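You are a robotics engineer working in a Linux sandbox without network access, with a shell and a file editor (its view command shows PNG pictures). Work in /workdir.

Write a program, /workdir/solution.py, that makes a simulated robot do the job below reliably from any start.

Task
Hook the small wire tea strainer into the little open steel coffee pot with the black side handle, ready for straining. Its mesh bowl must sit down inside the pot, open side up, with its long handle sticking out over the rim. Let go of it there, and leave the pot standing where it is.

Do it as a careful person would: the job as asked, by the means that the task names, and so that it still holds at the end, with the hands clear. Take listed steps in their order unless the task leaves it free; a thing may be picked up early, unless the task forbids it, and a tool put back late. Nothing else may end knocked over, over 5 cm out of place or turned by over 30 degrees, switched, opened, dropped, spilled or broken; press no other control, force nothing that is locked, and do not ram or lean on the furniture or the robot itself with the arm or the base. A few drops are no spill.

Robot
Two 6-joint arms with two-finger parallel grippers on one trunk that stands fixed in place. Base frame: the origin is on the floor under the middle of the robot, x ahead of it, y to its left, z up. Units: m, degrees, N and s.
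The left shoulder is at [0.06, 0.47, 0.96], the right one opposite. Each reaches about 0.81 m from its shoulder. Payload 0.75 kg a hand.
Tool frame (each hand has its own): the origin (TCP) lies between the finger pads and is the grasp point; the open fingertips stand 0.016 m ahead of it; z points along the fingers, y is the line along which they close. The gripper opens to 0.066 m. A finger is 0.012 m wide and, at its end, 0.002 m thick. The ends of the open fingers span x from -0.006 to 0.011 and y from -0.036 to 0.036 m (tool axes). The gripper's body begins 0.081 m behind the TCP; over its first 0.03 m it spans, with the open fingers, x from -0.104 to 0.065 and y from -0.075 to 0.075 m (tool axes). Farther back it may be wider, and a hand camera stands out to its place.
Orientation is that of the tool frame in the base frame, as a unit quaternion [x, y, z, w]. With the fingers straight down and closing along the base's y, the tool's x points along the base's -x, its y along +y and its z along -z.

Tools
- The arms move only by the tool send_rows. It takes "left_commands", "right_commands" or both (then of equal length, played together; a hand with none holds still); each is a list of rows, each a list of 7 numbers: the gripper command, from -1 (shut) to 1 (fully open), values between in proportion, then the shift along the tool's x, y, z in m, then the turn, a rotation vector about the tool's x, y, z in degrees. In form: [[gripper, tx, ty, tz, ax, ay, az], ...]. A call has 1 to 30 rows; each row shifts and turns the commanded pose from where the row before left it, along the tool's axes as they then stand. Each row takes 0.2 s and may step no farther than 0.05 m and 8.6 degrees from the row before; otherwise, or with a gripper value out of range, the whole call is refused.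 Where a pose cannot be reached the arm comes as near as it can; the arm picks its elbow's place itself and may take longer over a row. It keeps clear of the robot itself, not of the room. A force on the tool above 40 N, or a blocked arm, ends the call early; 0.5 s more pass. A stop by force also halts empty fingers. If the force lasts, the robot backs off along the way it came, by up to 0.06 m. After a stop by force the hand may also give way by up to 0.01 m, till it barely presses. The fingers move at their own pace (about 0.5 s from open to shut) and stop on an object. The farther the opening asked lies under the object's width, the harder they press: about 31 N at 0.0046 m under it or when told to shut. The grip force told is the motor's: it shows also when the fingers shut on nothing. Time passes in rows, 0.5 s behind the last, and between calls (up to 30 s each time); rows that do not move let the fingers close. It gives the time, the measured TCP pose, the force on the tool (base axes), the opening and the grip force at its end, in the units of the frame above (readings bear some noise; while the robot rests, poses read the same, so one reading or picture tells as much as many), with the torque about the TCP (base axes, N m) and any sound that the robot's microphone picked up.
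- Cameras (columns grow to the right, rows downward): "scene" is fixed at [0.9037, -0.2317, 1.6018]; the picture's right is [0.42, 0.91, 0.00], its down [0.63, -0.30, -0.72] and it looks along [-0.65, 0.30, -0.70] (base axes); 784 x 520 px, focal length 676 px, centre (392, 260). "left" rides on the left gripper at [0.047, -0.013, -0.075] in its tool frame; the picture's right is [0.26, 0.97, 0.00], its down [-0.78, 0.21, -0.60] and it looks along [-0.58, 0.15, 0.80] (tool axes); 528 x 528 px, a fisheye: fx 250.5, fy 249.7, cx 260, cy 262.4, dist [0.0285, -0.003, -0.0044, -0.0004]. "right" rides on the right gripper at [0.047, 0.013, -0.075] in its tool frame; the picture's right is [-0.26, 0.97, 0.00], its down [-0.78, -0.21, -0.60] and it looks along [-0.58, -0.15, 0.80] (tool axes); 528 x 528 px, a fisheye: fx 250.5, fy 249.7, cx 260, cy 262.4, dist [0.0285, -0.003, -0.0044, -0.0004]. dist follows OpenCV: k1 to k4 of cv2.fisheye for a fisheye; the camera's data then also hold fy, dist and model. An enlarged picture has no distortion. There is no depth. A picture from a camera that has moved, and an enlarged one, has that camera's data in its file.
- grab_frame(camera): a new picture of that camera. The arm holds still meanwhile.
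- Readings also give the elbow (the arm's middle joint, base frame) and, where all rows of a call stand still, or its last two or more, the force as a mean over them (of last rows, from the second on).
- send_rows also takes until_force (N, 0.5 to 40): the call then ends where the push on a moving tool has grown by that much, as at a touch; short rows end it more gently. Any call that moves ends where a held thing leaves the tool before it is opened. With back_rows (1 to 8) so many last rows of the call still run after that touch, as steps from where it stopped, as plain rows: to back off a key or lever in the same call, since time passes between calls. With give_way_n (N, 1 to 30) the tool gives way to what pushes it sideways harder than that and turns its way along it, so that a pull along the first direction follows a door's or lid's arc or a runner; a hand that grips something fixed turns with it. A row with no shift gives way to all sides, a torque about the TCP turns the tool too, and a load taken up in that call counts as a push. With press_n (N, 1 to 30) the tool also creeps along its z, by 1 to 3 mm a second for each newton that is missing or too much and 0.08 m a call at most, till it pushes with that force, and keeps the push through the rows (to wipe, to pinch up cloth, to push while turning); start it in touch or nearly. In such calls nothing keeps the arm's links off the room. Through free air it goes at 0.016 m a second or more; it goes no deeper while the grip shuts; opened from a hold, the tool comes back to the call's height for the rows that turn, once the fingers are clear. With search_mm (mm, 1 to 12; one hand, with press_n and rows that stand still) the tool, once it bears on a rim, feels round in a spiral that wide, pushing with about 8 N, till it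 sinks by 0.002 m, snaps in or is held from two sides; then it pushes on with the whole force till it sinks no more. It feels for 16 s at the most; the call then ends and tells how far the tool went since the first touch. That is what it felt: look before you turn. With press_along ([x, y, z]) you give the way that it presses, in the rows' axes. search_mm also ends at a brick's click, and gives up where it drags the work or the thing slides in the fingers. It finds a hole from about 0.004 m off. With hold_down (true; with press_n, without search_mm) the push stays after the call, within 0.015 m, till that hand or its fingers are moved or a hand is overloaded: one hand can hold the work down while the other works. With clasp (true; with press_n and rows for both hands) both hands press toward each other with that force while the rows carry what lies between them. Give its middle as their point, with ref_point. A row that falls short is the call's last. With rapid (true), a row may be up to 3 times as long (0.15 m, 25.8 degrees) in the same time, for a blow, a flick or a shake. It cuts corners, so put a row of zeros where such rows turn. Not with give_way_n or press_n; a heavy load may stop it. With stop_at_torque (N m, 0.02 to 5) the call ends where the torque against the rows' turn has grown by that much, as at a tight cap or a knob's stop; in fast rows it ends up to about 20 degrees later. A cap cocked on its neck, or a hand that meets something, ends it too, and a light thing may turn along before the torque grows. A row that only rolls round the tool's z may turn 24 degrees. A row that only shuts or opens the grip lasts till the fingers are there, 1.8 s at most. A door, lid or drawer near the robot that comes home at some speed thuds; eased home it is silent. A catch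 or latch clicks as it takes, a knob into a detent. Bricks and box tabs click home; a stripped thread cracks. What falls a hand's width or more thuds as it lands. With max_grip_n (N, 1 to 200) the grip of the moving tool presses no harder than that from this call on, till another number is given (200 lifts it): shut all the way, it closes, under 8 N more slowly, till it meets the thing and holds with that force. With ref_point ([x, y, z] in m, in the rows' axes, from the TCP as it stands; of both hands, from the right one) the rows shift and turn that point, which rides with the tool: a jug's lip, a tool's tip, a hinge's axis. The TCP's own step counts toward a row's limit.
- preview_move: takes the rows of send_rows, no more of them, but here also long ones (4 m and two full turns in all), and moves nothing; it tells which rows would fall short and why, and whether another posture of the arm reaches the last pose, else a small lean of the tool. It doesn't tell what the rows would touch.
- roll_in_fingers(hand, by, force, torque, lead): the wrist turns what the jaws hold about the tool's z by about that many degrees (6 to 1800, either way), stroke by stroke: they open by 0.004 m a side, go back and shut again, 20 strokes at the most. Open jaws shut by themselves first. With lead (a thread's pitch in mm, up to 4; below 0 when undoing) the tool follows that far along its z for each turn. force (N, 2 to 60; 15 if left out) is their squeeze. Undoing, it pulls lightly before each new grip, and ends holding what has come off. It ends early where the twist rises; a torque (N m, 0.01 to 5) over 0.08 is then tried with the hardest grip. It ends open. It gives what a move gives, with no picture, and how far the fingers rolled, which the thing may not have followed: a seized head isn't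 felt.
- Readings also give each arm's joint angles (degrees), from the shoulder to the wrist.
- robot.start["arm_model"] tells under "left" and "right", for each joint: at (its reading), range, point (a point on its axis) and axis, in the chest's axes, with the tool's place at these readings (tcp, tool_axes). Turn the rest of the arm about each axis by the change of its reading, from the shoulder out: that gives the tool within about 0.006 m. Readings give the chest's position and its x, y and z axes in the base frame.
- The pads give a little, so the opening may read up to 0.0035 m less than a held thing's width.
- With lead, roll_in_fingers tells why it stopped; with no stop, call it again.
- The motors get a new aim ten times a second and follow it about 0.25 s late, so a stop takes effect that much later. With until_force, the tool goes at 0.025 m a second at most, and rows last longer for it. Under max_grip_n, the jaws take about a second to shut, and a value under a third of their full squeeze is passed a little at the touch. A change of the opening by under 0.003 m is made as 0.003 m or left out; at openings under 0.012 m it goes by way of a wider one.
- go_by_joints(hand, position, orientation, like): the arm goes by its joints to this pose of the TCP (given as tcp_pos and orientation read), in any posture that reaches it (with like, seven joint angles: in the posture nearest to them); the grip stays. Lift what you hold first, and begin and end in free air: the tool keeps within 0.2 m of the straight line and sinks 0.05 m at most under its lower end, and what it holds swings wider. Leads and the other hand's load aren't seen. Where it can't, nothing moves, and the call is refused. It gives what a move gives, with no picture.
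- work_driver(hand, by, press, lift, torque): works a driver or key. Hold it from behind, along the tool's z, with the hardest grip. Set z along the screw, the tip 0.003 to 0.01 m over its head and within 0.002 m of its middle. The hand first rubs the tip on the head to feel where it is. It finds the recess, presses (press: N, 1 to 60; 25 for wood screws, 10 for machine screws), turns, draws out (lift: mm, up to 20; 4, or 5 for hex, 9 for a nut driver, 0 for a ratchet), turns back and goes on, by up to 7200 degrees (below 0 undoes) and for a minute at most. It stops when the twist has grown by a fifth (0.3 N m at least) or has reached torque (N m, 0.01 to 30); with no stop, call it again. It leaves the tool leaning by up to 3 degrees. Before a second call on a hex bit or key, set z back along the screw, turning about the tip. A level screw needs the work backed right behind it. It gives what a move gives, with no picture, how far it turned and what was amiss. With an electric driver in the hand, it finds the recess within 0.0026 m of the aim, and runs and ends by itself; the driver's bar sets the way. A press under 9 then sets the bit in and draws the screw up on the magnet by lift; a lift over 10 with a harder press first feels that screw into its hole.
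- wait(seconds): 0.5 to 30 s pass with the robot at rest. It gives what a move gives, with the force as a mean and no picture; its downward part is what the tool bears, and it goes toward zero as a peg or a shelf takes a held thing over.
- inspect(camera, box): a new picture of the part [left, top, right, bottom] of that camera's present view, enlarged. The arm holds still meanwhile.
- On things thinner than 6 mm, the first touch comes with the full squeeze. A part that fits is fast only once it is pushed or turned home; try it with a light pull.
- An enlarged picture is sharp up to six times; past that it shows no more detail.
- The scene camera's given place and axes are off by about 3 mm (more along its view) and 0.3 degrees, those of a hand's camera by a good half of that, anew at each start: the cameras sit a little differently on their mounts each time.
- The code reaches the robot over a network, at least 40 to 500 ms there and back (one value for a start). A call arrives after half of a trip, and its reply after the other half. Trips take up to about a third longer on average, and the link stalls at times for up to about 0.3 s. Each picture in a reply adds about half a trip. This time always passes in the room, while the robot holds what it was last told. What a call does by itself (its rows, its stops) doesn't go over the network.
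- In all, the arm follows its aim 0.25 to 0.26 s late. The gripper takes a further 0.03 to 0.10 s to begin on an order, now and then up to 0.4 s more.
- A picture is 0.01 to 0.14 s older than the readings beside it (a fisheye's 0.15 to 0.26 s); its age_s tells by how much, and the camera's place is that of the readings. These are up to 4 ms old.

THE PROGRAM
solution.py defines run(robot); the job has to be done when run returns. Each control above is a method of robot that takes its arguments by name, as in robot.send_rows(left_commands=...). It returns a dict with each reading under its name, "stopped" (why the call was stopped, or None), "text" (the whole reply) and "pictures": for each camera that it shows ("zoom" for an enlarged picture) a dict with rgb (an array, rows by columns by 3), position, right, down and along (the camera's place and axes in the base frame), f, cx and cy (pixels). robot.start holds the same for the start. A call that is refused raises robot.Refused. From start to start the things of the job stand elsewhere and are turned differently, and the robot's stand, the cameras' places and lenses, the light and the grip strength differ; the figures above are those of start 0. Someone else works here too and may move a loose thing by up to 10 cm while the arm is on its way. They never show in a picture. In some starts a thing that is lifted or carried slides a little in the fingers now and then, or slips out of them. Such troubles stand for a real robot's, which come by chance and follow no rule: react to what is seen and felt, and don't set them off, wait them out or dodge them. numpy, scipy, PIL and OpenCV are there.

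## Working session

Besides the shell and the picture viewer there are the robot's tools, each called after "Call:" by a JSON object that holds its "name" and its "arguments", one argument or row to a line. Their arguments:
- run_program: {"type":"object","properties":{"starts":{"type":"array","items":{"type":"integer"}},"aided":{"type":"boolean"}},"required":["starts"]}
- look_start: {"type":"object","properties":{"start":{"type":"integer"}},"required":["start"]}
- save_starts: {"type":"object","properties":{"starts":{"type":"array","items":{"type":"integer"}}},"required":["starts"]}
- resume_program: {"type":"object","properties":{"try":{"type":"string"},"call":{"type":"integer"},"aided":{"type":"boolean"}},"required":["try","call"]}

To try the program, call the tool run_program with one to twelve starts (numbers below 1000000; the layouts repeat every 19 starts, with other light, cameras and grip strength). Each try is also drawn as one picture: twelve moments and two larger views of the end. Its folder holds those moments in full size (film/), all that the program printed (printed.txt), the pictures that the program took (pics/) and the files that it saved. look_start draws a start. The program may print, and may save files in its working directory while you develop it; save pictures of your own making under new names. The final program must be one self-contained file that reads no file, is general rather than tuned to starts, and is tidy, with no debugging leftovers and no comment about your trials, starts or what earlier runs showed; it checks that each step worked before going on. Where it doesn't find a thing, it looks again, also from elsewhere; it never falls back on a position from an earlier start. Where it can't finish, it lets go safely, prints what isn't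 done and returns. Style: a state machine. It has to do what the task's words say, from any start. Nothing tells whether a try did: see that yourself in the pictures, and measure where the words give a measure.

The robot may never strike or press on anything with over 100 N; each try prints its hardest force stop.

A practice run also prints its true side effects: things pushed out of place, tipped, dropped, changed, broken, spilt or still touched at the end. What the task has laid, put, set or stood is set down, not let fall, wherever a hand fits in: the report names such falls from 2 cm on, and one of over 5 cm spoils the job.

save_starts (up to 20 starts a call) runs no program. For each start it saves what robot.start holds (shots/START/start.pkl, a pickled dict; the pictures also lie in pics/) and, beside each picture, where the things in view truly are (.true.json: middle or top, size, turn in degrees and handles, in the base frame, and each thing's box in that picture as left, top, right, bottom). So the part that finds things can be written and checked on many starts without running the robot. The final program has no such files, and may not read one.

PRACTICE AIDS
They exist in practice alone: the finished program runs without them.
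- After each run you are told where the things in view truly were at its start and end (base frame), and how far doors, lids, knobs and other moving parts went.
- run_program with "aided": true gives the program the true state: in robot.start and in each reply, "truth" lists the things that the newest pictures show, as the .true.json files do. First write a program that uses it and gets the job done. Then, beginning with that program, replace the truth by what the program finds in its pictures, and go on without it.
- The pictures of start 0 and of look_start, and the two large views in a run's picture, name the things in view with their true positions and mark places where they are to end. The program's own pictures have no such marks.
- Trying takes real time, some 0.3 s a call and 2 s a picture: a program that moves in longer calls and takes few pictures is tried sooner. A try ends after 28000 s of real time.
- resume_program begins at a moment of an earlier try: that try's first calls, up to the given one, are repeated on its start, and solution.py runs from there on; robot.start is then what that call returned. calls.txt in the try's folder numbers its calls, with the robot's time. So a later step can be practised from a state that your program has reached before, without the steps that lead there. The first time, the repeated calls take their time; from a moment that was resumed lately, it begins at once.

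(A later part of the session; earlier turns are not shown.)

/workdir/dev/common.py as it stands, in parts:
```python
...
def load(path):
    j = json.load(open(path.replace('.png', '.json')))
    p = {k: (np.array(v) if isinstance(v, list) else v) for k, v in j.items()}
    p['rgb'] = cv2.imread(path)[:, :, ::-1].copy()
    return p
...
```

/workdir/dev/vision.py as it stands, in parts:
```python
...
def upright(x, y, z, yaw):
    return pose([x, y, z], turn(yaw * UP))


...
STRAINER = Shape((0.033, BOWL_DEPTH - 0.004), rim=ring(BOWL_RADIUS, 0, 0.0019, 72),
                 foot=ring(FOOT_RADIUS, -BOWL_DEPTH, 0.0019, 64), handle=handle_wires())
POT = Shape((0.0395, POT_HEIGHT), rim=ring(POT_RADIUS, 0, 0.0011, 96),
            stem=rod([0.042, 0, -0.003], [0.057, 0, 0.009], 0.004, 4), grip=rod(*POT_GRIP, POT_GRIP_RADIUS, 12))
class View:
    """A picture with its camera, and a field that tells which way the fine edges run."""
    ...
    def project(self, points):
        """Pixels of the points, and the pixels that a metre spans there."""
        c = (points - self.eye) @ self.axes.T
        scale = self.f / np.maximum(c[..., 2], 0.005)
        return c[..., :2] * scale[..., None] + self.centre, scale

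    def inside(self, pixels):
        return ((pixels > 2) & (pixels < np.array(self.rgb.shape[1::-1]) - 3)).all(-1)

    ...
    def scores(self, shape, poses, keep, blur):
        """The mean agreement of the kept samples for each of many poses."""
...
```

```bash
cd /workdir/dev; cat common.py reach.py exp_base.py exp2.py draw.py mont.py
```

```text
import json, cv2, numpy as np, pickle
def load(path):
    j = json.load(open(path.replace('.png', '.json')))
    p = {k: (np.array(v) if isinstance(v, list) else v) for k, v in j.items()}
    p['rgb'] = cv2.imread(path)[:, :, ::-1].copy()
    return p
def proj(p, X):
    d = np.asarray(X) - p['position']
    z = d @ p['along']
    return np.stack([p['cx'] + p['f'] * (d @ p['right']) / z, p['cy'] + p['f'] * (d @ p['down']) / z], -1)
def truth(i):
    out = {}
    for c in ('scene', 'left', 'right'):
        for t in json.load(open(f'/workdir/shots/{i}/pics/000_{c}.true.json'))['things']:
            out[t['name']] = t
    return out
def poses(i):
    t = truth(i % 19)
    s = t['tea strainer']; a = np.radians(s['yaw'])
    S = np.array(s['centre'][:2]) - 0.0625 * np.array([np.cos(a), np.sin(a)])
    if 'coffee pot' in t:
        P = np.array(t['coffee pot']['top'][:2]); b = np.radians(t['coffee pot']['yaw'])
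    elif 'little coffee pot' in t:
        q = t['little coffee pot']; b = np.radians(q['yaw'])
        P = np.array(q['centre'][:2]) - 0.0315 * np.array([np.cos(b), np.sin(b)])
    else: P, b = None, None
    return S, a, P, b
from common import *
from scipy.spatial.transform import Rotation as Rot
def Rz(a): c, s = np.cos(a), np.sin(a); return np.array([[c, -s, 0], [s, c, 0], [0, 0, 1]])
def Ry(a): c, s = np.cos(a), np.sin(a); return np.array([[c, 0, s], [0, 1, 0], [-s, 0, c]])
def Rx(a): c, s = np.cos(a), np.sin(a); return np.array([[1, 0, 0], [0, c, -s], [0, s, c]])
L1, L2, OFF = np.hypot(.3, .06), .3, np.arctan2(.06, .3)
def ik(side, p, R):
    sg = 1 if side == 'left' else -1
    w = p - 0.2 * R[:, 2] - [0.06, 0.47 * sg, 0.96]
    d = np.linalg.norm(w)
    if d > L1 + L2: return d, None
    az = np.arctan2(w[1], w[0])
    bend = np.arccos((d * d - L1 * L1 - L2 * L2) / (2 * L1 * L2))
    q2 = np.arctan2(np.hypot(w[0], w[1]), w[2]) - np.arctan2(L2 * np.sin(bend), L1 + L2 * np.cos(bend)) - OFF
    q4 = bend + OFF
    M = (Rz(az) @ Ry(q2 + q4)).T @ R
    q6 = np.arccos(np.clip(M[2, 2], -1, 1)); q5 = np.arctan2(M[1, 2], M[0, 2]); q7 = np.arctan2(M[2, 1], -M[2, 0])
    return d, np.degrees([-sg * az, q2, 0, q4, -sg * q5, q6, -sg * q7])
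def grasp(C, yaw, z, d, th, flip, roll=0):
    R = Rz(yaw) @ Rx(np.radians(roll)) @ Ry(np.radians(th)) @ np.diag([1, -1, -1]) @ Rz(np.pi * flip)
    return np.array([C[0] + d * np.cos(yaw), C[1] + d * np.sin(yaw), z]), R
def ok(side, p, R, lim=0.59):
    d, q = ik(side, p, R)
    return q is not None and d < lim and q[1] < 67 and 12 < q[5] < 122 and abs(q[6]) < 168 and abs(q[4]) < 120
if __name__ == '__main__':
    print(ik('left', np.array([0.4569, 0.1359, 1.0702]), Rot.from_quat([-0.001, 1.0, 0.0, 0.001]).as_matrix()))
    for i in range(19):
        S, a, P, b = poses(i)
        if P is None: P, b = np.array([0.56, -0.15]), -2.0
        print(i, S.round(3), round(np.degrees(a)), P.round(3), round(np.degrees(b)))
        for side in ('left', 'right'):
            line = ''
            for th in (-45, -30, -15, 0, 15, 30, 45, 60):
                pk = any(all(ok(side, *grasp(S, a, z, 0.09, th, f)) for z in (0.93, 1.0)) for f in (0, 1))
                pl = [y for y in range(0, 360, 10) if np.cos(np.radians(y) - b) < 0.75 and any(all(ok(side, *grasp(P, np.radians(y), z, 0.09, th, f)) for z in (0.945, 1.02)) for f in (0, 1))]
                line += f" {th}:{'P' if pk else '-'}{len(pl):<2d}"
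            print('    ', side[0], line)
import numpy as np
from scipy.spatial.transform import Rotation as Rot
from reach import Rx, Ry, Rz, grasp, ik
def fk(side, q):
    sg = 1 if side == 'left' else -1
    q = np.radians(q)
    A = Rz(-sg * q[0]) @ Ry(q[1]); B = A @ Ry(q[3]); R = B @ Rz(-sg * q[4]) @ Ry(q[5]) @ Rz(-sg * q[6])
    return np.array([0.06, 0.47 * sg, 0.96]) + A @ [0.06, 0, 0.3] + 0.3 * B[:, 2] + 0.2 * R[:, 2], R
class Hand:
    def __init__(s, robot, side):
        s.robot, s.side, s.grip = robot, side, 1.0
        s.read(robot.start); s.cp, s.cR = s.p.copy(), s.R.copy()
    def read(s, r):
        s.r = r
        s.p = np.array(r[s.side + '_tcp_pos']); s.R = Rot.from_quat(r[s.side + '_orientation']).as_matrix(); s.q = np.array(r[s.side + '_joint angles'])
    def send(s, poses, **kw):
        rows = []
        for p, R in poses:
            w = Rot.from_matrix(s.cR.T @ R).as_rotvec(degrees=True); n = int(max(np.linalg.norm(w) / 8, np.linalg.norm(p - s.cp) / 0.045)) + 1
            for k in range(n):
                rows.append([s.grip, *((s.cR @ Rot.from_rotvec(w * k / n, degrees=True).as_matrix()).T @ (p - s.cp) / n), *(w / n)])
            s.cp, s.cR = p, R
        for k in range(0, len(rows), 30):
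            s.read(s.robot.send_rows(**{s.side + '_commands': [[float(v) for v in r] for r in rows[k:k + 30]]}, **kw))
        with open('joints.txt', 'a') as f:
            qc, qm = ik(s.side, s.cp, s.cR)[1], ik(s.side, s.p, s.R)[1]
            if qc is not None and qm is not None: print(s.r['clock'], *qc.round(3), *qm.round(3), *s.q, file=f)
        return s.r
    def line(s, p, R, step=0.02, **kw):
        w = Rot.from_matrix(s.cR.T @ R).as_rotvec(); n = int(max(np.linalg.norm(p - s.cp) / step, np.degrees(np.linalg.norm(w)) / 6)) + 1
        return s.send([(s.cp + (p - s.cp) * k / n, s.cR @ Rot.from_rotvec(w * k / n).as_matrix()) for k in range(1, n + 1)], **kw)
    def joints(s, p, R):
        q0, q1 = ik(s.side, s.cp, s.cR)[1], ik(s.side, p, R)[1]
        n = int(max(np.linalg.norm(p - s.cp) / 0.025, np.abs(q1 - q0).max() / 4)) + 2
        return s.send([fk(s.side, q0 + (q1 - q0) * k / n) for k in range(1, n + 1)])
    def hold(s, n, **kw): return s.send([(s.cp, s.cR)] * n, **kw)
    def log(s, tag):
        r = s.r
        print(tag, r['clock'], 'err mm', ((s.p - s.cp) * 1e3).round(1), 'deg', Rot.from_matrix(s.R @ s.cR.T).as_rotvec(degrees=True).round(1), 'p', s.p, 'F', r[s.side + '_contact_force'], 'open', r[s.side + '_opening'], r[s.side + '_finger_force'], r['stopped'], 'q', s.q)
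def zoom(robot, X, half):
    p = robot.start['pictures']['scene']
    d = np.array(X) - p['position']; z = d @ p['along']
    u, v = p['cx'] + p['f'] * d @ p['right'] / z, p['cy'] + p['f'] * d @ p['down'] / z
    h = half * p['f'] / z; w = h * 784 / 520
    u = np.clip(u, w, 784 - w); v = np.clip(v, h, 520 - h)
    return robot.inspect(camera='scene', box=[int(u - w), int(v - h), int(u + w), int(v + h)])
def tpose(truth):
    tr = {t['name']: t for t in truth}
    s = tr['tea strainer']; a = np.radians(s['yaw'])
    S = np.array(s['centre'][:2]) - 0.0625 * np.array([np.cos(a), np.sin(a)])
    q = tr['little coffee pot']; b = np.radians(q['yaw'])
    return S, a, np.array(q['centre'][:2]) - 0.0315 * np.array([np.cos(b), np.sin(b)]), b
from exp_base import *
from vision import *
np.set_printoptions(suppress=True, linewidth=200)
LOG = open('log.txt', 'w')
def log(*a): print(*a, file=LOG, flush=True)
def fish_box(pic, pts, pad=12):
    c = (pts - pic['position']) @ np.array([pic['right'], pic['down'], pic['along']]).T
    r = np.hypot(c[:, 0], c[:, 1]); th = np.arctan2(r, c[:, 2])
    u = c[:, :2] / r[:, None] * (th * (1 + 0.0285 * th ** 2) * pic['f'])[:, None] + [pic['cx'], pic['cy']]
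    lo, hi = u.min(0) - pad, u.max(0) + pad
    m, h = (lo + hi) / 2, min((hi - lo).max() / 2, 200)
    m = np.clip(m, h, 528 - h)
    return [int(v) for v in (*(m - h), *(m + h))]
def campose(p): return pose(p['position'], np.array([p['right'], p['down'], p['along']]).T)
def run(robot, variant):
    S, a, P, b = tpose(robot.start['truth'])
    h = Hand(robot, 'left')
    pic0 = robot.start['pictures']['left']
    mount = np.linalg.inv(pose(h.p, h.R)) @ campose(pic0)
    def st(tag, r=None):
        r = r or h.r
        t = {t['name']: t for t in r.get('truth', [])}
        s = t.get('tea strainer'); log(tag, h.r['clock'], s and (s['centre'], s['yaw'], s['tilt']), h.r['left_opening'], h.r['left_finger_force'], h.r['stopped'])
        return r['truth']
    def look(T0, search):
        C = pose(h.p, h.R) @ mount
        pic = dict(pic0, position=C[:3, 3], right=C[:3, 0], down=C[:3, 1], along=C[:3, 2])
        pts = apply(T0, STRAINER.points[STRAINER.points[:, 0] < 0.13])
        p = robot.inspect(camera='left', box=fish_box(pic, pts, 35))['pictures']['zoom']; v = View(p)
        keep = v.visible(STRAINER, T0)
        if search: T0 = max((v.slide(STRAINER, nudged(T0, np.r_[0, 0, 0, x, y, z]), 0.025, keep, 0.0016) for x in (-.06, 0, .06) for y in (-.06, 0, .06) for z in (-.06, 0, .06)), key=lambda x: x[0])[1]
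        T = v.refine(STRAINER, T0, [0.01] * 3 + [0.1] * 3)
        tool = campose(p) @ np.linalg.inv(mount)
        E = np.linalg.inv(G) @ np.linalg.inv(tool) @ T if False else Gs @ np.linalg.inv(tool) @ T
        log('   seen', round(v.quality(STRAINER, T)['all'], 2), 'tool in strainer', ((np.linalg.inv(T) @ tool)[:3, 3] * 1e3).round(1), Rot.from_matrix(E[:3, :3]).as_rotvec(degrees=True).round(1))
        return T, np.linalg.inv(tool) @ T
    th = np.radians(38); flipdown = np.diag([1., -1, -1]); opening = 1
    if variant == 'A': Gs = pose([0.11, 0, -0.001], Ry(th) @ flipdown)
    if variant == 'A9': Gs = pose([0.09, 0, -0.001], Ry(th) @ flipdown)
    if variant == 'C': Gs = pose([0.09, 0.010, 0.002], Ry(th) @ flipdown); opening = 0.02 / 0.033 - 1
    if variant == 'B': Gs = pose([0.0, 0.034, 0.002], Ry(np.radians(30)) @ flipdown); opening = 0.04 / 0.033 - 1
    G = np.linalg.inv(Gs)
    T = upright(*S, 0.931, a)
    def goal(T, dz): X = T @ Gs; return X[:3, 3] + [0, 0, dz], X[:3, :3]
    h.grip = opening
    h.joints(*goal(T, 0.09))
    S, a, P, b = tpose(st('scene', robot.grab_frame(camera='scene'))); T = upright(*S, 0.931, a)
    h.line(*goal(T, 0.09)); h.line(*goal(T, 0.045), 0.01)
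    T, _ = look(T, True)
    h.line(*goal(T, 0.07)); h.line(*goal(T, 0.022), 0.01)
    T, _ = look(T, False)
    p, R = goal(T, 0); h.line(p - [0, 0, 0.005], R, 0.007)
    T, H = look(T, False)
    h.grip = -1; h.hold(5); st('shut')
    T, H = look(T, False)
    p, R = h.cp, h.cR
    for k in (1, 2): h.line(p + [0, 0, 0.055 * k], R, 0.01); st('up')
    T, H = look(pose(h.p, h.R) @ H, False)
    y0 = np.arctan2(0.47 - P[1], 0.06 - P[0])
    y = y0 if np.cos(y0 - b) < 0.7 else b + np.sign(np.sin(y0 - b)) * 0.8
    p0, R0 = h.cp, h.cR
    p1, R1 = goal(upright(*P, 0.931, y), 0.11)
    w = Rot.from_matrix(R0.T @ R1).as_rotvec()
    for k in (1, 2, 3, 4):
        h.line(p0 + (p1 - p0) * k / 4, R0 @ turn(w * k / 4)); st('carry')
        if h.r['stopped']: log(h.r['text'][-300:]); robot.grab_frame(camera='scene'); return
    T, H = look(pose(h.p, h.R) @ H, False)
    h.line(p1 - [0, 0, 0.02], R1); st('down')
    h.line(p1, R1); st('up')
    st('end', robot.grab_frame(camera='scene'))
import cv2, numpy as np
def draw(view, items, text=''):
    im = view.rgb[:, :, ::-1].copy()
    for k, (shape, T) in enumerate(items):
        pts = shape.points @ T[:3, :3].T + T[:3, 3]
        px, n, sc = view.outline(pts, shape.tangents @ T[:3, :3].T)
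        seen = view.visible(shape, T, [x for j, x in enumerate(items) if j != k and x[0] is not shape])
        for p, nn, s, r, v in zip(px, n, sc, shape.thick, seen):
            for sg in (-1, 1):
                q = p + sg * r * s * nn
                if v and np.abs(q).max() < 3000: cv2.circle(im, (int(round(q[0] * 16)), int(round(q[1] * 16))), 16, [(0, 0, 255), (0, 255, 0), (255, 0, 0), (255, 0, 255)][k % 4], -1, cv2.LINE_AA, 4)
    for j, t in enumerate(text.split('\n')): cv2.putText(im, t, (110 if im.shape[1] == 784 else 5, 20 + 20 * j), 0, 0.55, (0, 255, 255), 2)
    return im
import sys, cv2, numpy as np
def mont(files, cols, out='/tmp/a.png', size=520):
    ims = []
    for f in files:
        im = cv2.imread(f) if isinstance(f, str) else f
        if im.shape[1] == 784: im = im[:, 100:684]
        k = size / max(im.shape[:2]); im = cv2.resize(im, None, fx=k, fy=k, interpolation=cv2.INTER_AREA)
        t = np.zeros((size, size, 3), np.uint8); t[:im.shape[0], :im.shape[1]] = im[:size, :size]
        if isinstance(f, str): cv2.putText(t, f.split('/')[-1], (5, size - 8), 0, 0.5, (0, 255, 255), 1)
        ims.append(t)
    while len(ims) % cols: ims.append(ims[0] * 0)
    cv2.imwrite(out, np.vstack([np.hstack(ims[k:k + cols]) for k in range(0, len(ims), cols)]))
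if __name__ == '__main__': mont(sys.argv[2:], int(sys.argv[1]))
```

```bash
cd /workdir; ls runs/007_start39 runs/007_start39/pics; cat runs/007_start39/log.txt; cat runs/007_start39/calls.txt | head -40; cat start0/pics/000_scene.json; cat shots/8/pics/000_scene.true.json; python3 - <<'E'
import pickle
s=pickle.load(open('shots/0/start.pkl','rb'))
for k,v in s.items():
    if k=='pictures':
        for c,p in v.items(): print(c,{a:(b if a!='rgb' else b.shape) for a,b in p.items()})
    else: print(k,v)
E
```

```text
runs/007_start39:
calls.txt
film
film.png
joints.txt
log.txt
pics
printed.txt
solution.py

runs/007_start39/pics:
000_left.json
000_left.png
000_right.json
000_right.png
000_scene.json
000_scene.png
004_scene.json
004_scene.png
007_zoom.json
007_zoom.png
011_zoom.json
011_zoom.png
013_zoom.json
013_zoom.png
015_zoom.json
015_zoom.png
019_zoom.json
019_zoom.png
025_zoom.json
025_zoom.png
028_scene.json
028_scene.png
scene 9.0 ([0.44, 0.303, 0.906], 95.0, 0) 0.0659 0.1 None
   seen 0.64 tool in strainer [109.7  -1.3  50.2] [3.9 0.  4.9]
   seen 0.6 tool in strainer [110.    2.2  26.5] [ 0.2 -0.6  0.4]
   seen 0.45 tool in strainer [109.6  -0.2  -1.6] [ 0.5 -0.9  0. ]
shut 19.2 ([0.439, 0.303, 0.906], 97.0, 0) 0.0192 26.5 None
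   seen 0.31 tool in strainer [108.7  -2.2  -3.3] [ 0.3 -0.8  0.9]
up 21.3 ([0.435, 0.303, 0.944], 97.0, 2) 0.0192 25.9 None
up 23.2 ([0.437, 0.303, 1.0], 97.0, 2) 0.0192 25.7 None
   seen 0.26 tool in strainer [107.   -2.2  -3.6] [-0.1 -0.9  1. ]
carry 24.8 ([0.428, 0.248, 1.008], 104.0, 1) 0.0192 26.3 None
carry 26.1 ([0.418, 0.192, 1.009], 112.0, 1) 0.0192 25.7 None
carry 27.4 ([0.402, 0.141, 1.008], 120.0, 3) 0.0192 26.3 None
carry 28.6 ([0.392, 0.09, 1.018], 128.0, 3) 0.0192 25.6 None
   seen 0.31 tool in strainer [109.2  -1.7  -2.9] [ 1.  -1.1  1. ]
down 30.0 ([0.394, 0.087, 1.006], 128.0, 3) 0.0192 25.9 None
up 31.1 ([0.392, 0.088, 1.011], 128.0, 4) 0.0192 25.8 None
end 31.1 ([0.392, 0.088, 1.012], 128.0, 4) 0.0192 25.8 None
1 6.7 s send_rows
2 9.0 s send_rows
3 9.2 s grab_frame
4 10.1 s send_rows
5 11.8 s send_rows
6 12.0 s inspect
7 13.3 s send_rows
8 15.0 s send_rows
9 15.2 s inspect
10 16.8 s send_rows
11 16.9 s inspect
12 19.2 s send_rows
13 19.3 s inspect
14 21.3 s send_rows
15 23.2 s send_rows
16 23.4 s inspect
17 24.8 s send_rows
18 26.1 s send_rows
19 27.4 s send_rows
20 28.6 s send_rows
21 28.8 s inspect
22 30.0 s send_rows
23 31.1 s send_rows
24 31.2 s grab_frame
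{"position": [0.9037, -0.2317, 1.6018], "right": [0.4233, 0.906, 0.0], "down": [0.6326, -0.2956, -0.7158], "along": [-0.6485, 0.303, -0.6983], "f": 676.0, "cx": 392.0, "cy": 260.0, "age_s": 0.052}{"time_s": 0.0, "things": [{"name": "tea strainer", "centre": [0.525, 0.358, 0.906], "size": [0.197, 0.072, 0.053], "yaw": 161.0, "tilt": 0, "foot_top_z": [0.88, 0.933], "box": [406, 432, 545, 520]}]}stopped None
text clock: 0.0
left_tcp_pos: [0.2584, 0.132, 1.1689]
left_orientation: [0.0, 1.0, 0.004, -0.002]
left_contact_force: [0.7, -1.0, 0.6]
left_torque: [0.03, 0.04, -0.01]
left_opening: 0.0659
left_finger_force: 0.1
left_joint angles: [59.6, 12.5, 0.0, 52.1, -0.1, 116.0, 59.6]
left_elbow: [0.1219, 0.3641, 1.2401]
right_tcp_pos: [0.2547, -0.1399, 1.1693]
right_orientation: [-0.001, 1.0, -0.003, -0.003]
right_contact_force: [-0.1, 0.1, 0.8]
right_torque: [0.03, 0.02, 0.05]
right_opening: 0.0659
right_finger_force: 0.1
right_joint angles: [59.4, 10.3, 0.0, 55.1, 0.1, 115.1, 59.4]
right_elbow: [0.1168, -0.3731, 1.2449]
chest position: [0.0001, 0.0, 0.96]
chest axes: [[1.0, 0.0, 0.0], [0.0, 1.0, 0.0], [0.0, 0.0, 1.0]]
clock 0.0
left_tcp_pos [0.2584, 0.132, 1.1689]
left_orientation [0.0, 1.0, 0.004, -0.002]
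left_contact_force [0.7, -1.0, 0.6]
left_torque [0.03, 0.04, -0.01]
left_opening 0.0659
left_finger_force 0.1
left_joint angles [59.6, 12.5, 0.0, 52.1, -0.1, 116.0, 59.6]
left_elbow [0.1219, 0.3641, 1.2401]
right_tcp_pos [0.2547, -0.1399, 1.1693]
right_orientation [-0.001, 1.0, -0.003, -0.003]
right_contact_force [-0.1, 0.1, 0.8]
right_torque [0.03, 0.02, 0.05]
right_opening 0.0659
right_finger_force 0.1
right_joint angles [59.4, 10.3, 0.0, 55.1, 0.1, 115.1, 59.4]
right_elbow [0.1168, -0.3731, 1.2449]
chest position [0.0001, 0.0, 0.96]
chest axes [[1.0, 0.0, 0.0], [0.0, 1.0, 0.0], [0.0, 0.0, 1.0]]
scene {'position': array([ 0.9037, -0.2317,  1.6018]), 'right': array([0.4233, 0.906 , 0.    ]), 'down': array([ 0.6326, -0.2956, -0.7158]), 'along': array([-0.6485,  0.303 , -0.6983]), 'f': 676.0, 'cx': 392.0, 'cy': 260.0, 'age_s': 0.052, 'rgb': (520, 784, 3)}
right {'position': array([ 0.2078, -0.1277,  1.2442]), 'right': array([ 0.2537,  0.9673, -0.0089]), 'down': array([ 0.7792, -0.1989,  0.5944]), 'along': array([ 0.5732, -0.1577, -0.8041]), 'f': 250.5, 'cx': 260.0, 'cy': 262.4, 'fy': 249.7, 'dist': array([ 0.0285, -0.003 , -0.0044, -0.0004]), 'model': 'fisheye', 'age_s': 0.178, 'rgb': (528, 528, 3)}
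left {'position': array([0.2119, 0.1194, 1.245 ]), 'right': array([-0.2581,  0.966 ,  0.0094]), 'down': array([0.7769, 0.2018, 0.5964]), 'along': array([ 0.5742,  0.1613, -0.8026]), 'f': 250.5, 'cx': 260.0, 'cy': 262.4, 'fy': 249.7, 'dist': array([ 0.0285, -0.003 , -0.0044, -0.0004]), 'model': 'fisheye', 'age_s': 0.224, 'rgb': (528, 528, 3)}
arm_model {'left': {'at': [59.6, 12.47, 0.0, 52.14, -0.06, 115.98, 59.55], 'range': [[-175.0, 175.0], [-104.0, 70.0], [0.0, 0.0], [2.0, 178.0], [-175.0, 175.0], [-105.0, 126.0], [-175.0, 175.0]], 'point': [[0.06, 0.47, -0.048], [0.06, 0.47, 0.0], [0.06, 0.47, 0.0], [0.1222, 0.364, 0.2801], [0.2136, 0.2082, 0.3658], [0.2594, 0.1302, 0.4087], [0.2589, 0.1312, 0.304]], 'axis': [[0.0, 0.0, -1.0], [0.8625, 0.5061, 0.0], [0.0, 0.0, 0.0], [0.8625, 0.5061, 0.0], [-0.4572, 0.7792, -0.4288], [0.8623, 0.5064, 0.0009], [0.0044, -0.0093, 0.9999]], 'slides': [False, False, False, False, False, False, False], 'tcp': [0.2585, 0.1321, 0.209], 'tool_axes': [[-1.0, -0.0005, 0.0036], [-0.0004, 1.0, 0.0093], [-0.0036, 0.0093, -1.0]]}, 'right': {'at': [59.43, 10.3, 0.0, 55.15, 0.12, 115.11, 59.38], 'range': [[-175.0, 175.0], [-104.0, 70.0], [0.0, 0.0], [2.0, 178.0], [-175.0, 175.0], [-105.0, 126.0], [-175.0, 175.0]], 'point': [[0.06, -0.47, -0.0481], [0.06, -0.47, 0.0], [0.06, -0.47, 0.0], [0.1171, -0.3734, 0.2845], [0.2096, -0.2167, 0.3676], [0.2559, -0.1384, 0.4092], [0.2552, -0.1392, 0.3044]], 'axis': [[0.0, 0.0, 1.0], [-0.861, 0.5086, 0.0], [0.0, 0.0, 0.0], [-0.861, 0.5086, 0.0], [0.4626, 0.7832, 0.4155], [-0.8615, 0.5078, 0.002], [-0.0067, -0.0075, -1.0]], 'slides': [False, False, False, False, False, False, False], 'tcp': [0.2546, -0.1399, 0.2094], 'tool_axes': [[-1.0, -0.0009, 0.0059], [-0.001, 1.0, -0.0075], [-0.0059, -0.0075, -1.0]]}}
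```

```bash
cd /workdir; python3 - <<'E'
import cv2,numpy as np
ims=[cv2.imread(f'shots/{i}/pics/000_scene.png') for i in (0,2,4,8,9,13)]
cv2.imwrite('/tmp/a.png',np.vstack([np.hstack(ims[k:k+2]) for k in (0,2,4)]))
E
```

```text
(no output)
```

View /tmp/a.png

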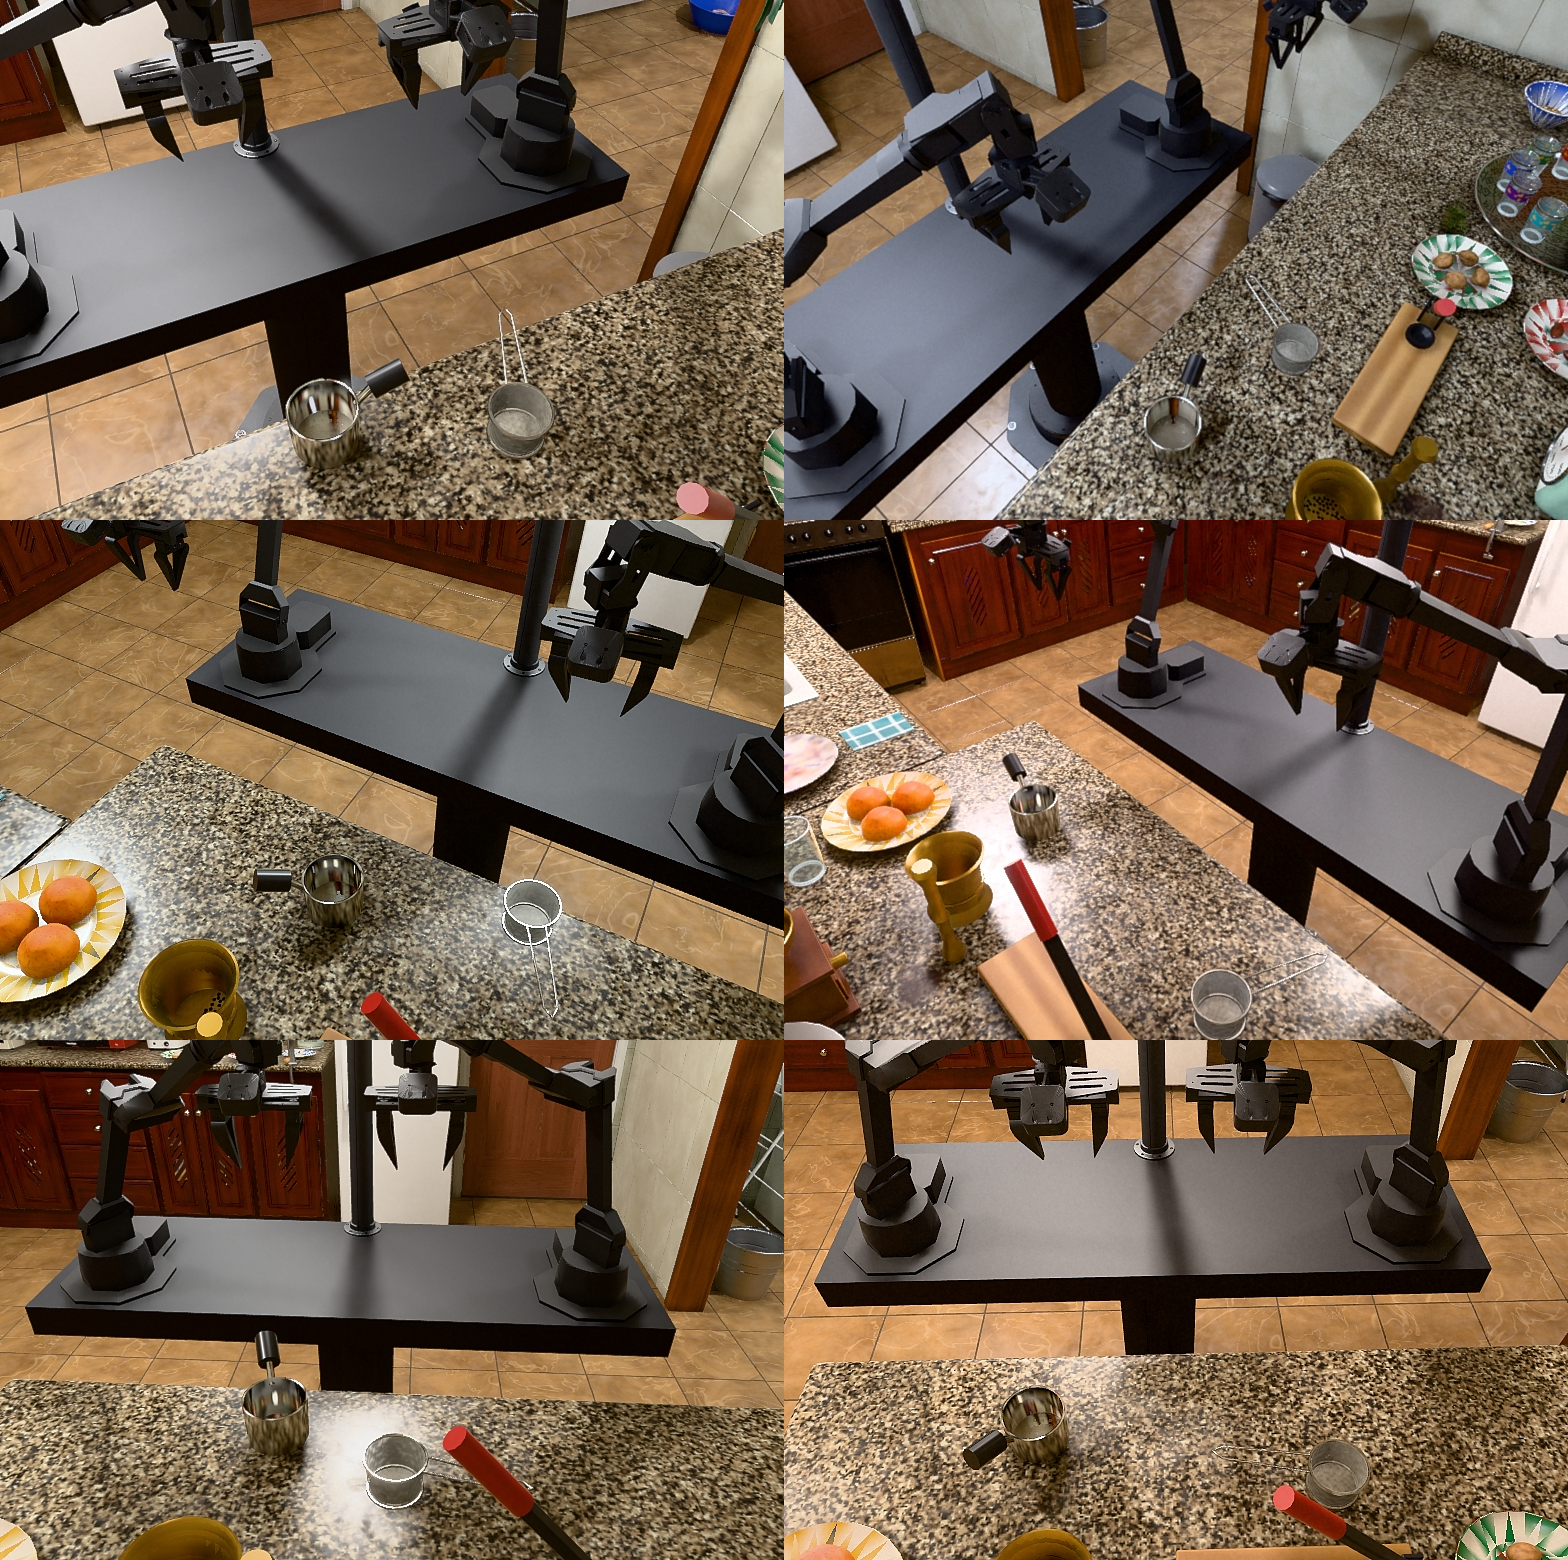

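```bash
cd /workdir/dev; R=../runs/007_start39/pics; python3 mont.py 3 $R/007_zoom.png $R/011_zoom.png $R/013_zoom.png $R/015_zoom.png $R/025_zoom.png $R/000_left.png; cat $R/025_zoom.json; python3 - <<'E'
import pickle
for i in range(19):
    s=pickle.load(open(f'../shots/{i}/start.pkl','rb'))
    p=s['pictures']['scene']
    print(i,s['chest position'],s['left_tcp_pos'],s['right_tcp_pos'],p['position'].round(2),p['f'])
E
```

```text
{"position": [0.2987, 0.1798, 1.071], "right": [0.5925, 0.7909, -0.1528], "down": [0.3159, -0.0536, 0.9472], "along": [0.7411, -0.6095, -0.2816], "f": 657.8, "cx": 329.9, "cy": 284.3, "age_s": 0.159}0 [0.0001, 0.0, 0.96] [0.2584, 0.132, 1.1689] [0.2547, -0.1399, 1.1693] [ 0.9  -0.23  1.6 ] 676.0
1 [-0.0001, -0.0001, 0.9598] [0.2724, 0.2272, 1.1696] [0.3008, -0.4699, 1.1583] [0.96 0.07 1.78] 709.2
2 [-0.0001, 0.0001, 0.96] [0.3002, 0.4698, 1.1666] [0.2553, -0.1379, 1.1692] [ 0.71 -0.4   1.7 ] 540.8
3 [-0.0, 0.0002, 0.9599] [0.3043, 0.1823, 1.1684] [0.2697, -0.107, 1.1686] [ 0.9  -0.04  1.69] 556.3
4 [0.0002, -0.0, 0.96] [0.2791, 0.2183, 1.1698] [0.3003, -0.4702, 1.1582] [0.96 0.3  1.68] 663.1
5 [-0.0, -0.0001, 0.96] [0.2601, 0.1274, 1.1694] [0.2691, -0.109, 1.1682] [0.91 0.39 1.49] 609.9
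6 [-0.0001, -0.0, 0.96] [0.2964, 0.1945, 1.1689] [0.3004, -0.47, 1.1585] [ 0.9  -0.04  1.77] 622.2
7 [-0.0001, -0.0, 0.9602] [0.3087, 0.1764, 1.1691] [0.3007, -0.4704, 1.1578] [0.91 0.25 1.83] 655.1
8 [-0.0001, 0.0001, 0.9599] [0.2867, 0.2089, 1.1695] [0.3004, -0.4699, 1.1582] [0.91 0.62 1.6 ] 594.9
9 [-0.0001, -0.0, 0.9599] [0.2607, 0.1278, 1.1693] [0.276, -0.0898, 1.1687] [1.12 0.13 1.47] 623.2
10 [-0.0001, -0.0001, 0.96] [0.2577, 0.135, 1.169] [0.2732, -0.0982, 1.1688] [ 0.93 -0.16  1.61] 683.2
11 [-0.0, 0.0001, 0.9601] [0.2994, 0.1905, 1.1685] [0.2709, -0.1038, 1.1686] [ 0.6  -0.56  1.56] 659.6
12 [0.0, -0.0001, 0.9601] [0.2918, 0.2014, 1.1693] [0.3006, -0.4707, 1.1582] [1.01 0.1  1.79] 686.2
13 [0.0001, -0.0001, 0.9599] [0.2639, 0.1205, 1.1691] [0.2698, -0.1071, 1.1687] [0.98 0.01 1.68] 657.0
14 [0.0002, 0.0, 0.9602] [0.2699, 0.1081, 1.1687] [0.2732, -0.0986, 1.169] [ 0.6  -0.57  1.46] 648.1
15 [0.0, 0.0001, 0.96] [0.2737, 0.0991, 1.169] [0.2743, -0.0944, 1.1687] [0.77 0.48 1.65] 614.8
16 [0.0001, 0.0, 0.9602] [0.2603, 0.1284, 1.1695] [0.3007, -0.4702, 1.1585] [ 0.96 -0.21  1.74] 714.3
17 [-0.0002, 0.0003, 0.9601] [0.2562, 0.1368, 1.1691] [0.2705, -0.1047, 1.1686] [ 0.76 -0.28  1.7 ] 668.4
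18 [0.0002, 0.0001, 0.9602] [0.2621, 0.1255, 1.1693] [0.3005, -0.4702, 1.1582] [ 0.98 -0.63  1.55] 714.3
```

View /tmp/a.png

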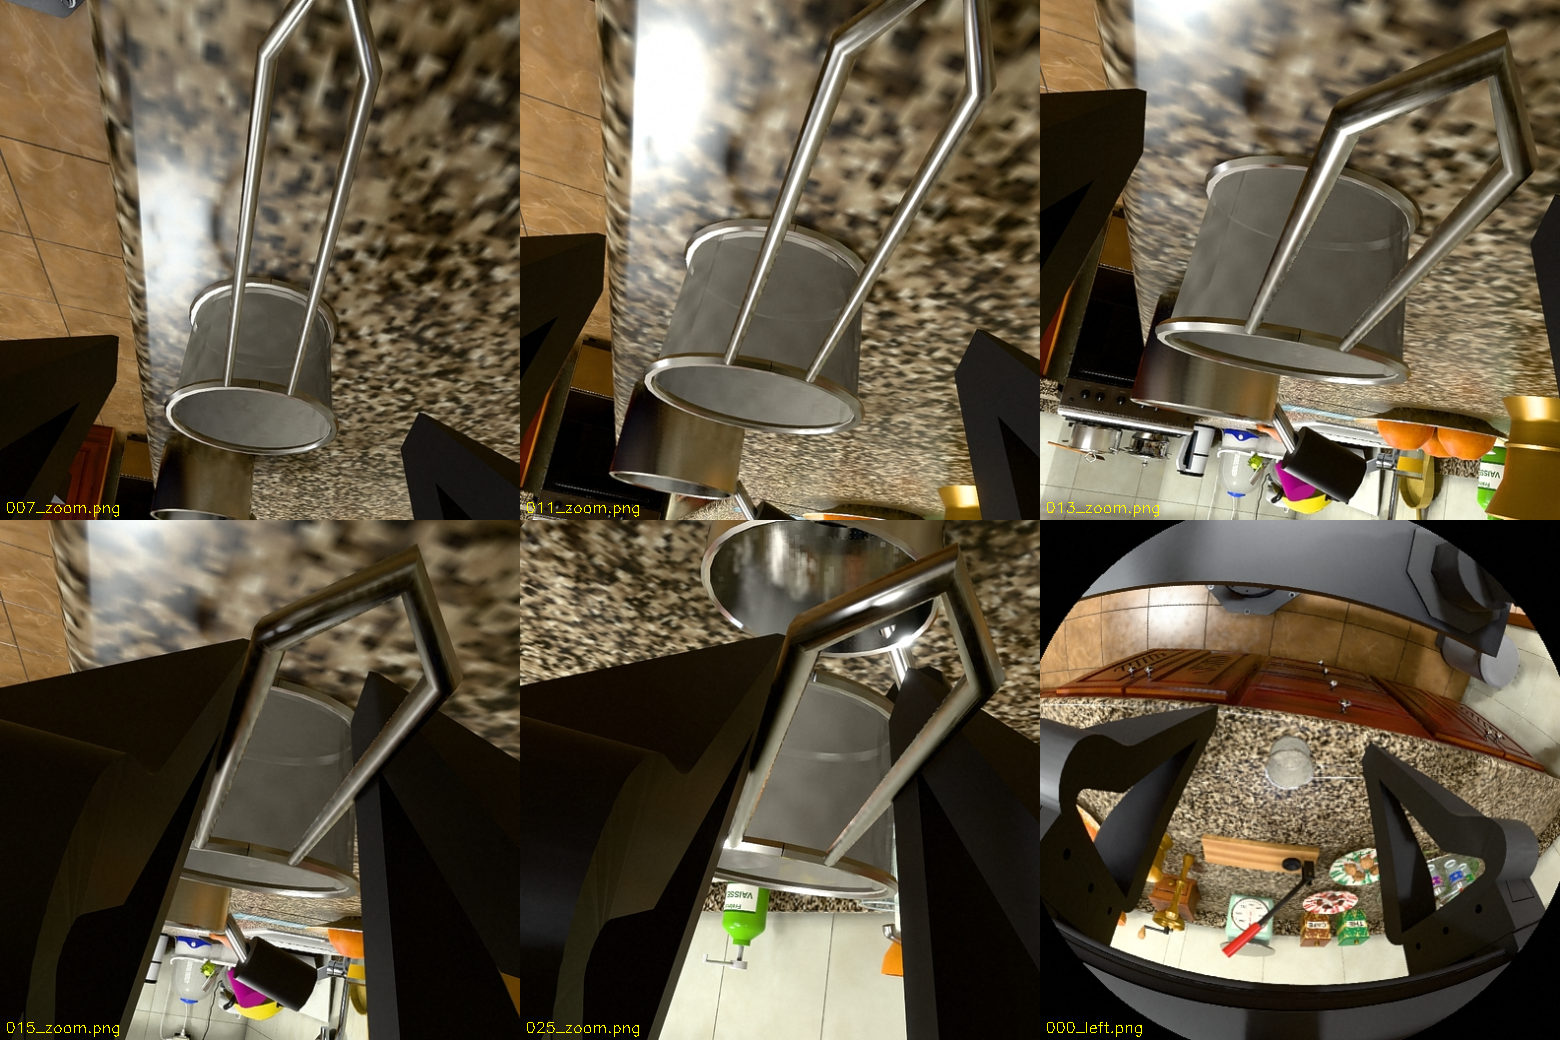

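```bash
cd /workdir/dev; cat > t3.py <<'E'
from common import *
from vision import *
import time
def hunt(v, shape, rest, count=6, step=0.003):
    xs, ys = np.arange(0.33, 0.76, step), np.arange(-0.36, 0.5, step)
    xy = np.stack(np.meshgrid(xs, ys), -1).reshape(-1, 2)
    poses = np.tile(rest, (len(xy), 1, 1)); poses[:, :2, 3] = xy
    poses = poses[v.inside(v.project(poses[:, :3, 3])[0])]
    keep = shape.part == 'rim'
    keep &= np.arange(len(keep)) % 2 == 0
    s = v.scores(shape, poses, keep, BL)
    out = []
    for _ in range(count):
        k = np.argmax(s); out.append((s[k], poses[k].copy()))
        s[np.linalg.norm(poses[:, :2, 3] - poses[k, :2, 3], axis=1) < 0.02] = -1
    return out
BL = 0.8
for i in range(19):
    v = View(load(f'../shots/{i}/pics/000_scene.png'))
    S, a, P, b = poses(i)
    t = time.time(); line = f'{i:2d} '
    for shape, z, X in ((STRAINER, 0.931, S), (POT, 0.9445, P)):
        if X is None: X = np.array([.56, -.15])
        c = hunt(v, shape, upright(0, 0, z, 0))
        line += ' | ' + ' '.join(f"{s:.2f}{'*' if np.linalg.norm(T[:2,3]-X)<0.015 else 'o' if P is not None and min(np.linalg.norm(T[:2,3]-S),np.linalg.norm(T[:2,3]-P))<0.04 else ' '}" for s, T in c)
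    print(line, round(time.time() - t, 1))
E
python3 t3.py
```

```text
 0  | 0.56o 0.52* 0.36  0.34  0.28o 0.27  | 0.83* 0.34o 0.34  0.29  0.27  0.27  0.4
 1  | 0.63* 0.59o 0.34o 0.29  0.28  0.28  | 0.81* 0.49o 0.29  0.28  0.28  0.28o 0.4
 2  | 0.43o 0.33* 0.32  0.26  0.24  0.23  | 0.65* 0.40  0.28  0.27  0.25  0.24  0.5
 3  | 0.51o 0.37* 0.37  0.33  0.28  0.25  | 0.72* 0.35  0.29  0.29  0.27o 0.27  0.5
 4  | 0.74* 0.55o 0.31  0.29  0.28  0.28  | 0.75* 0.44o 0.36  0.33  0.30  0.27  0.5
 5  | 0.63* 0.46o 0.32o 0.31  0.30  0.29  | 0.72* 0.46o 0.34  0.28  0.28o 0.26  0.4
 6  | 0.55* 0.51o 0.35  0.27  0.26  0.25  | 0.69* 0.45  0.43o 0.36  0.29  0.29  0.4
 7  | 0.63* 0.58o 0.29  0.27  0.27  0.26  | 0.69* 0.49o 0.38  0.30  0.28  0.28  0.4
 8  | 0.64* 0.51  0.31  0.27  0.27  0.25  | 0.65  0.41  0.35  0.29  0.27  0.27  0.5
 9  | 0.58* 0.40o 0.40  0.38  0.34  0.34  | 0.59* 0.40  0.40  0.37  0.37o 0.36  0.5
10  | 0.55o 0.33* 0.30  0.28  0.26  0.25  | 0.74* 0.34  0.33  0.30o 0.27  0.26  0.4
11  | 0.41o 0.29* 0.27  0.27  0.25  0.25  | 0.55* 0.33  0.25  0.24  0.23  0.22  0.4
12  | 0.55o 0.47* 0.29  0.29o 0.28  0.26  | 0.77* 0.33o 0.27  0.27  0.27  0.26  0.5
13  | 0.48o 0.34* 0.28  0.25  0.25* 0.24  | 0.69* 0.28  0.27  0.26  0.25  0.24  0.4
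14  | 0.45o 0.40* 0.30  0.30  0.29  0.27  | 0.75* 0.42  0.33  0.31  0.30o 0.29  0.4
15  | 0.82* 0.39o 0.33  0.32o 0.29  0.28  | 0.63* 0.52o 0.38  0.32  0.28  0.28  0.4
16  | 0.50* 0.45o 0.29  0.28  0.27  0.27  | 0.67* 0.38o 0.29  0.28  0.28  0.27  0.4
17  | 0.33o 0.30* 0.27  0.27  0.25  0.25  | 0.68* 0.35  0.34  0.32  0.31  0.31  0.5
18  | 0.53* 0.45o 0.38  0.33  0.32  0.26  | 0.60* 0.37o 0.36  0.27  0.26  0.26  0.5
```

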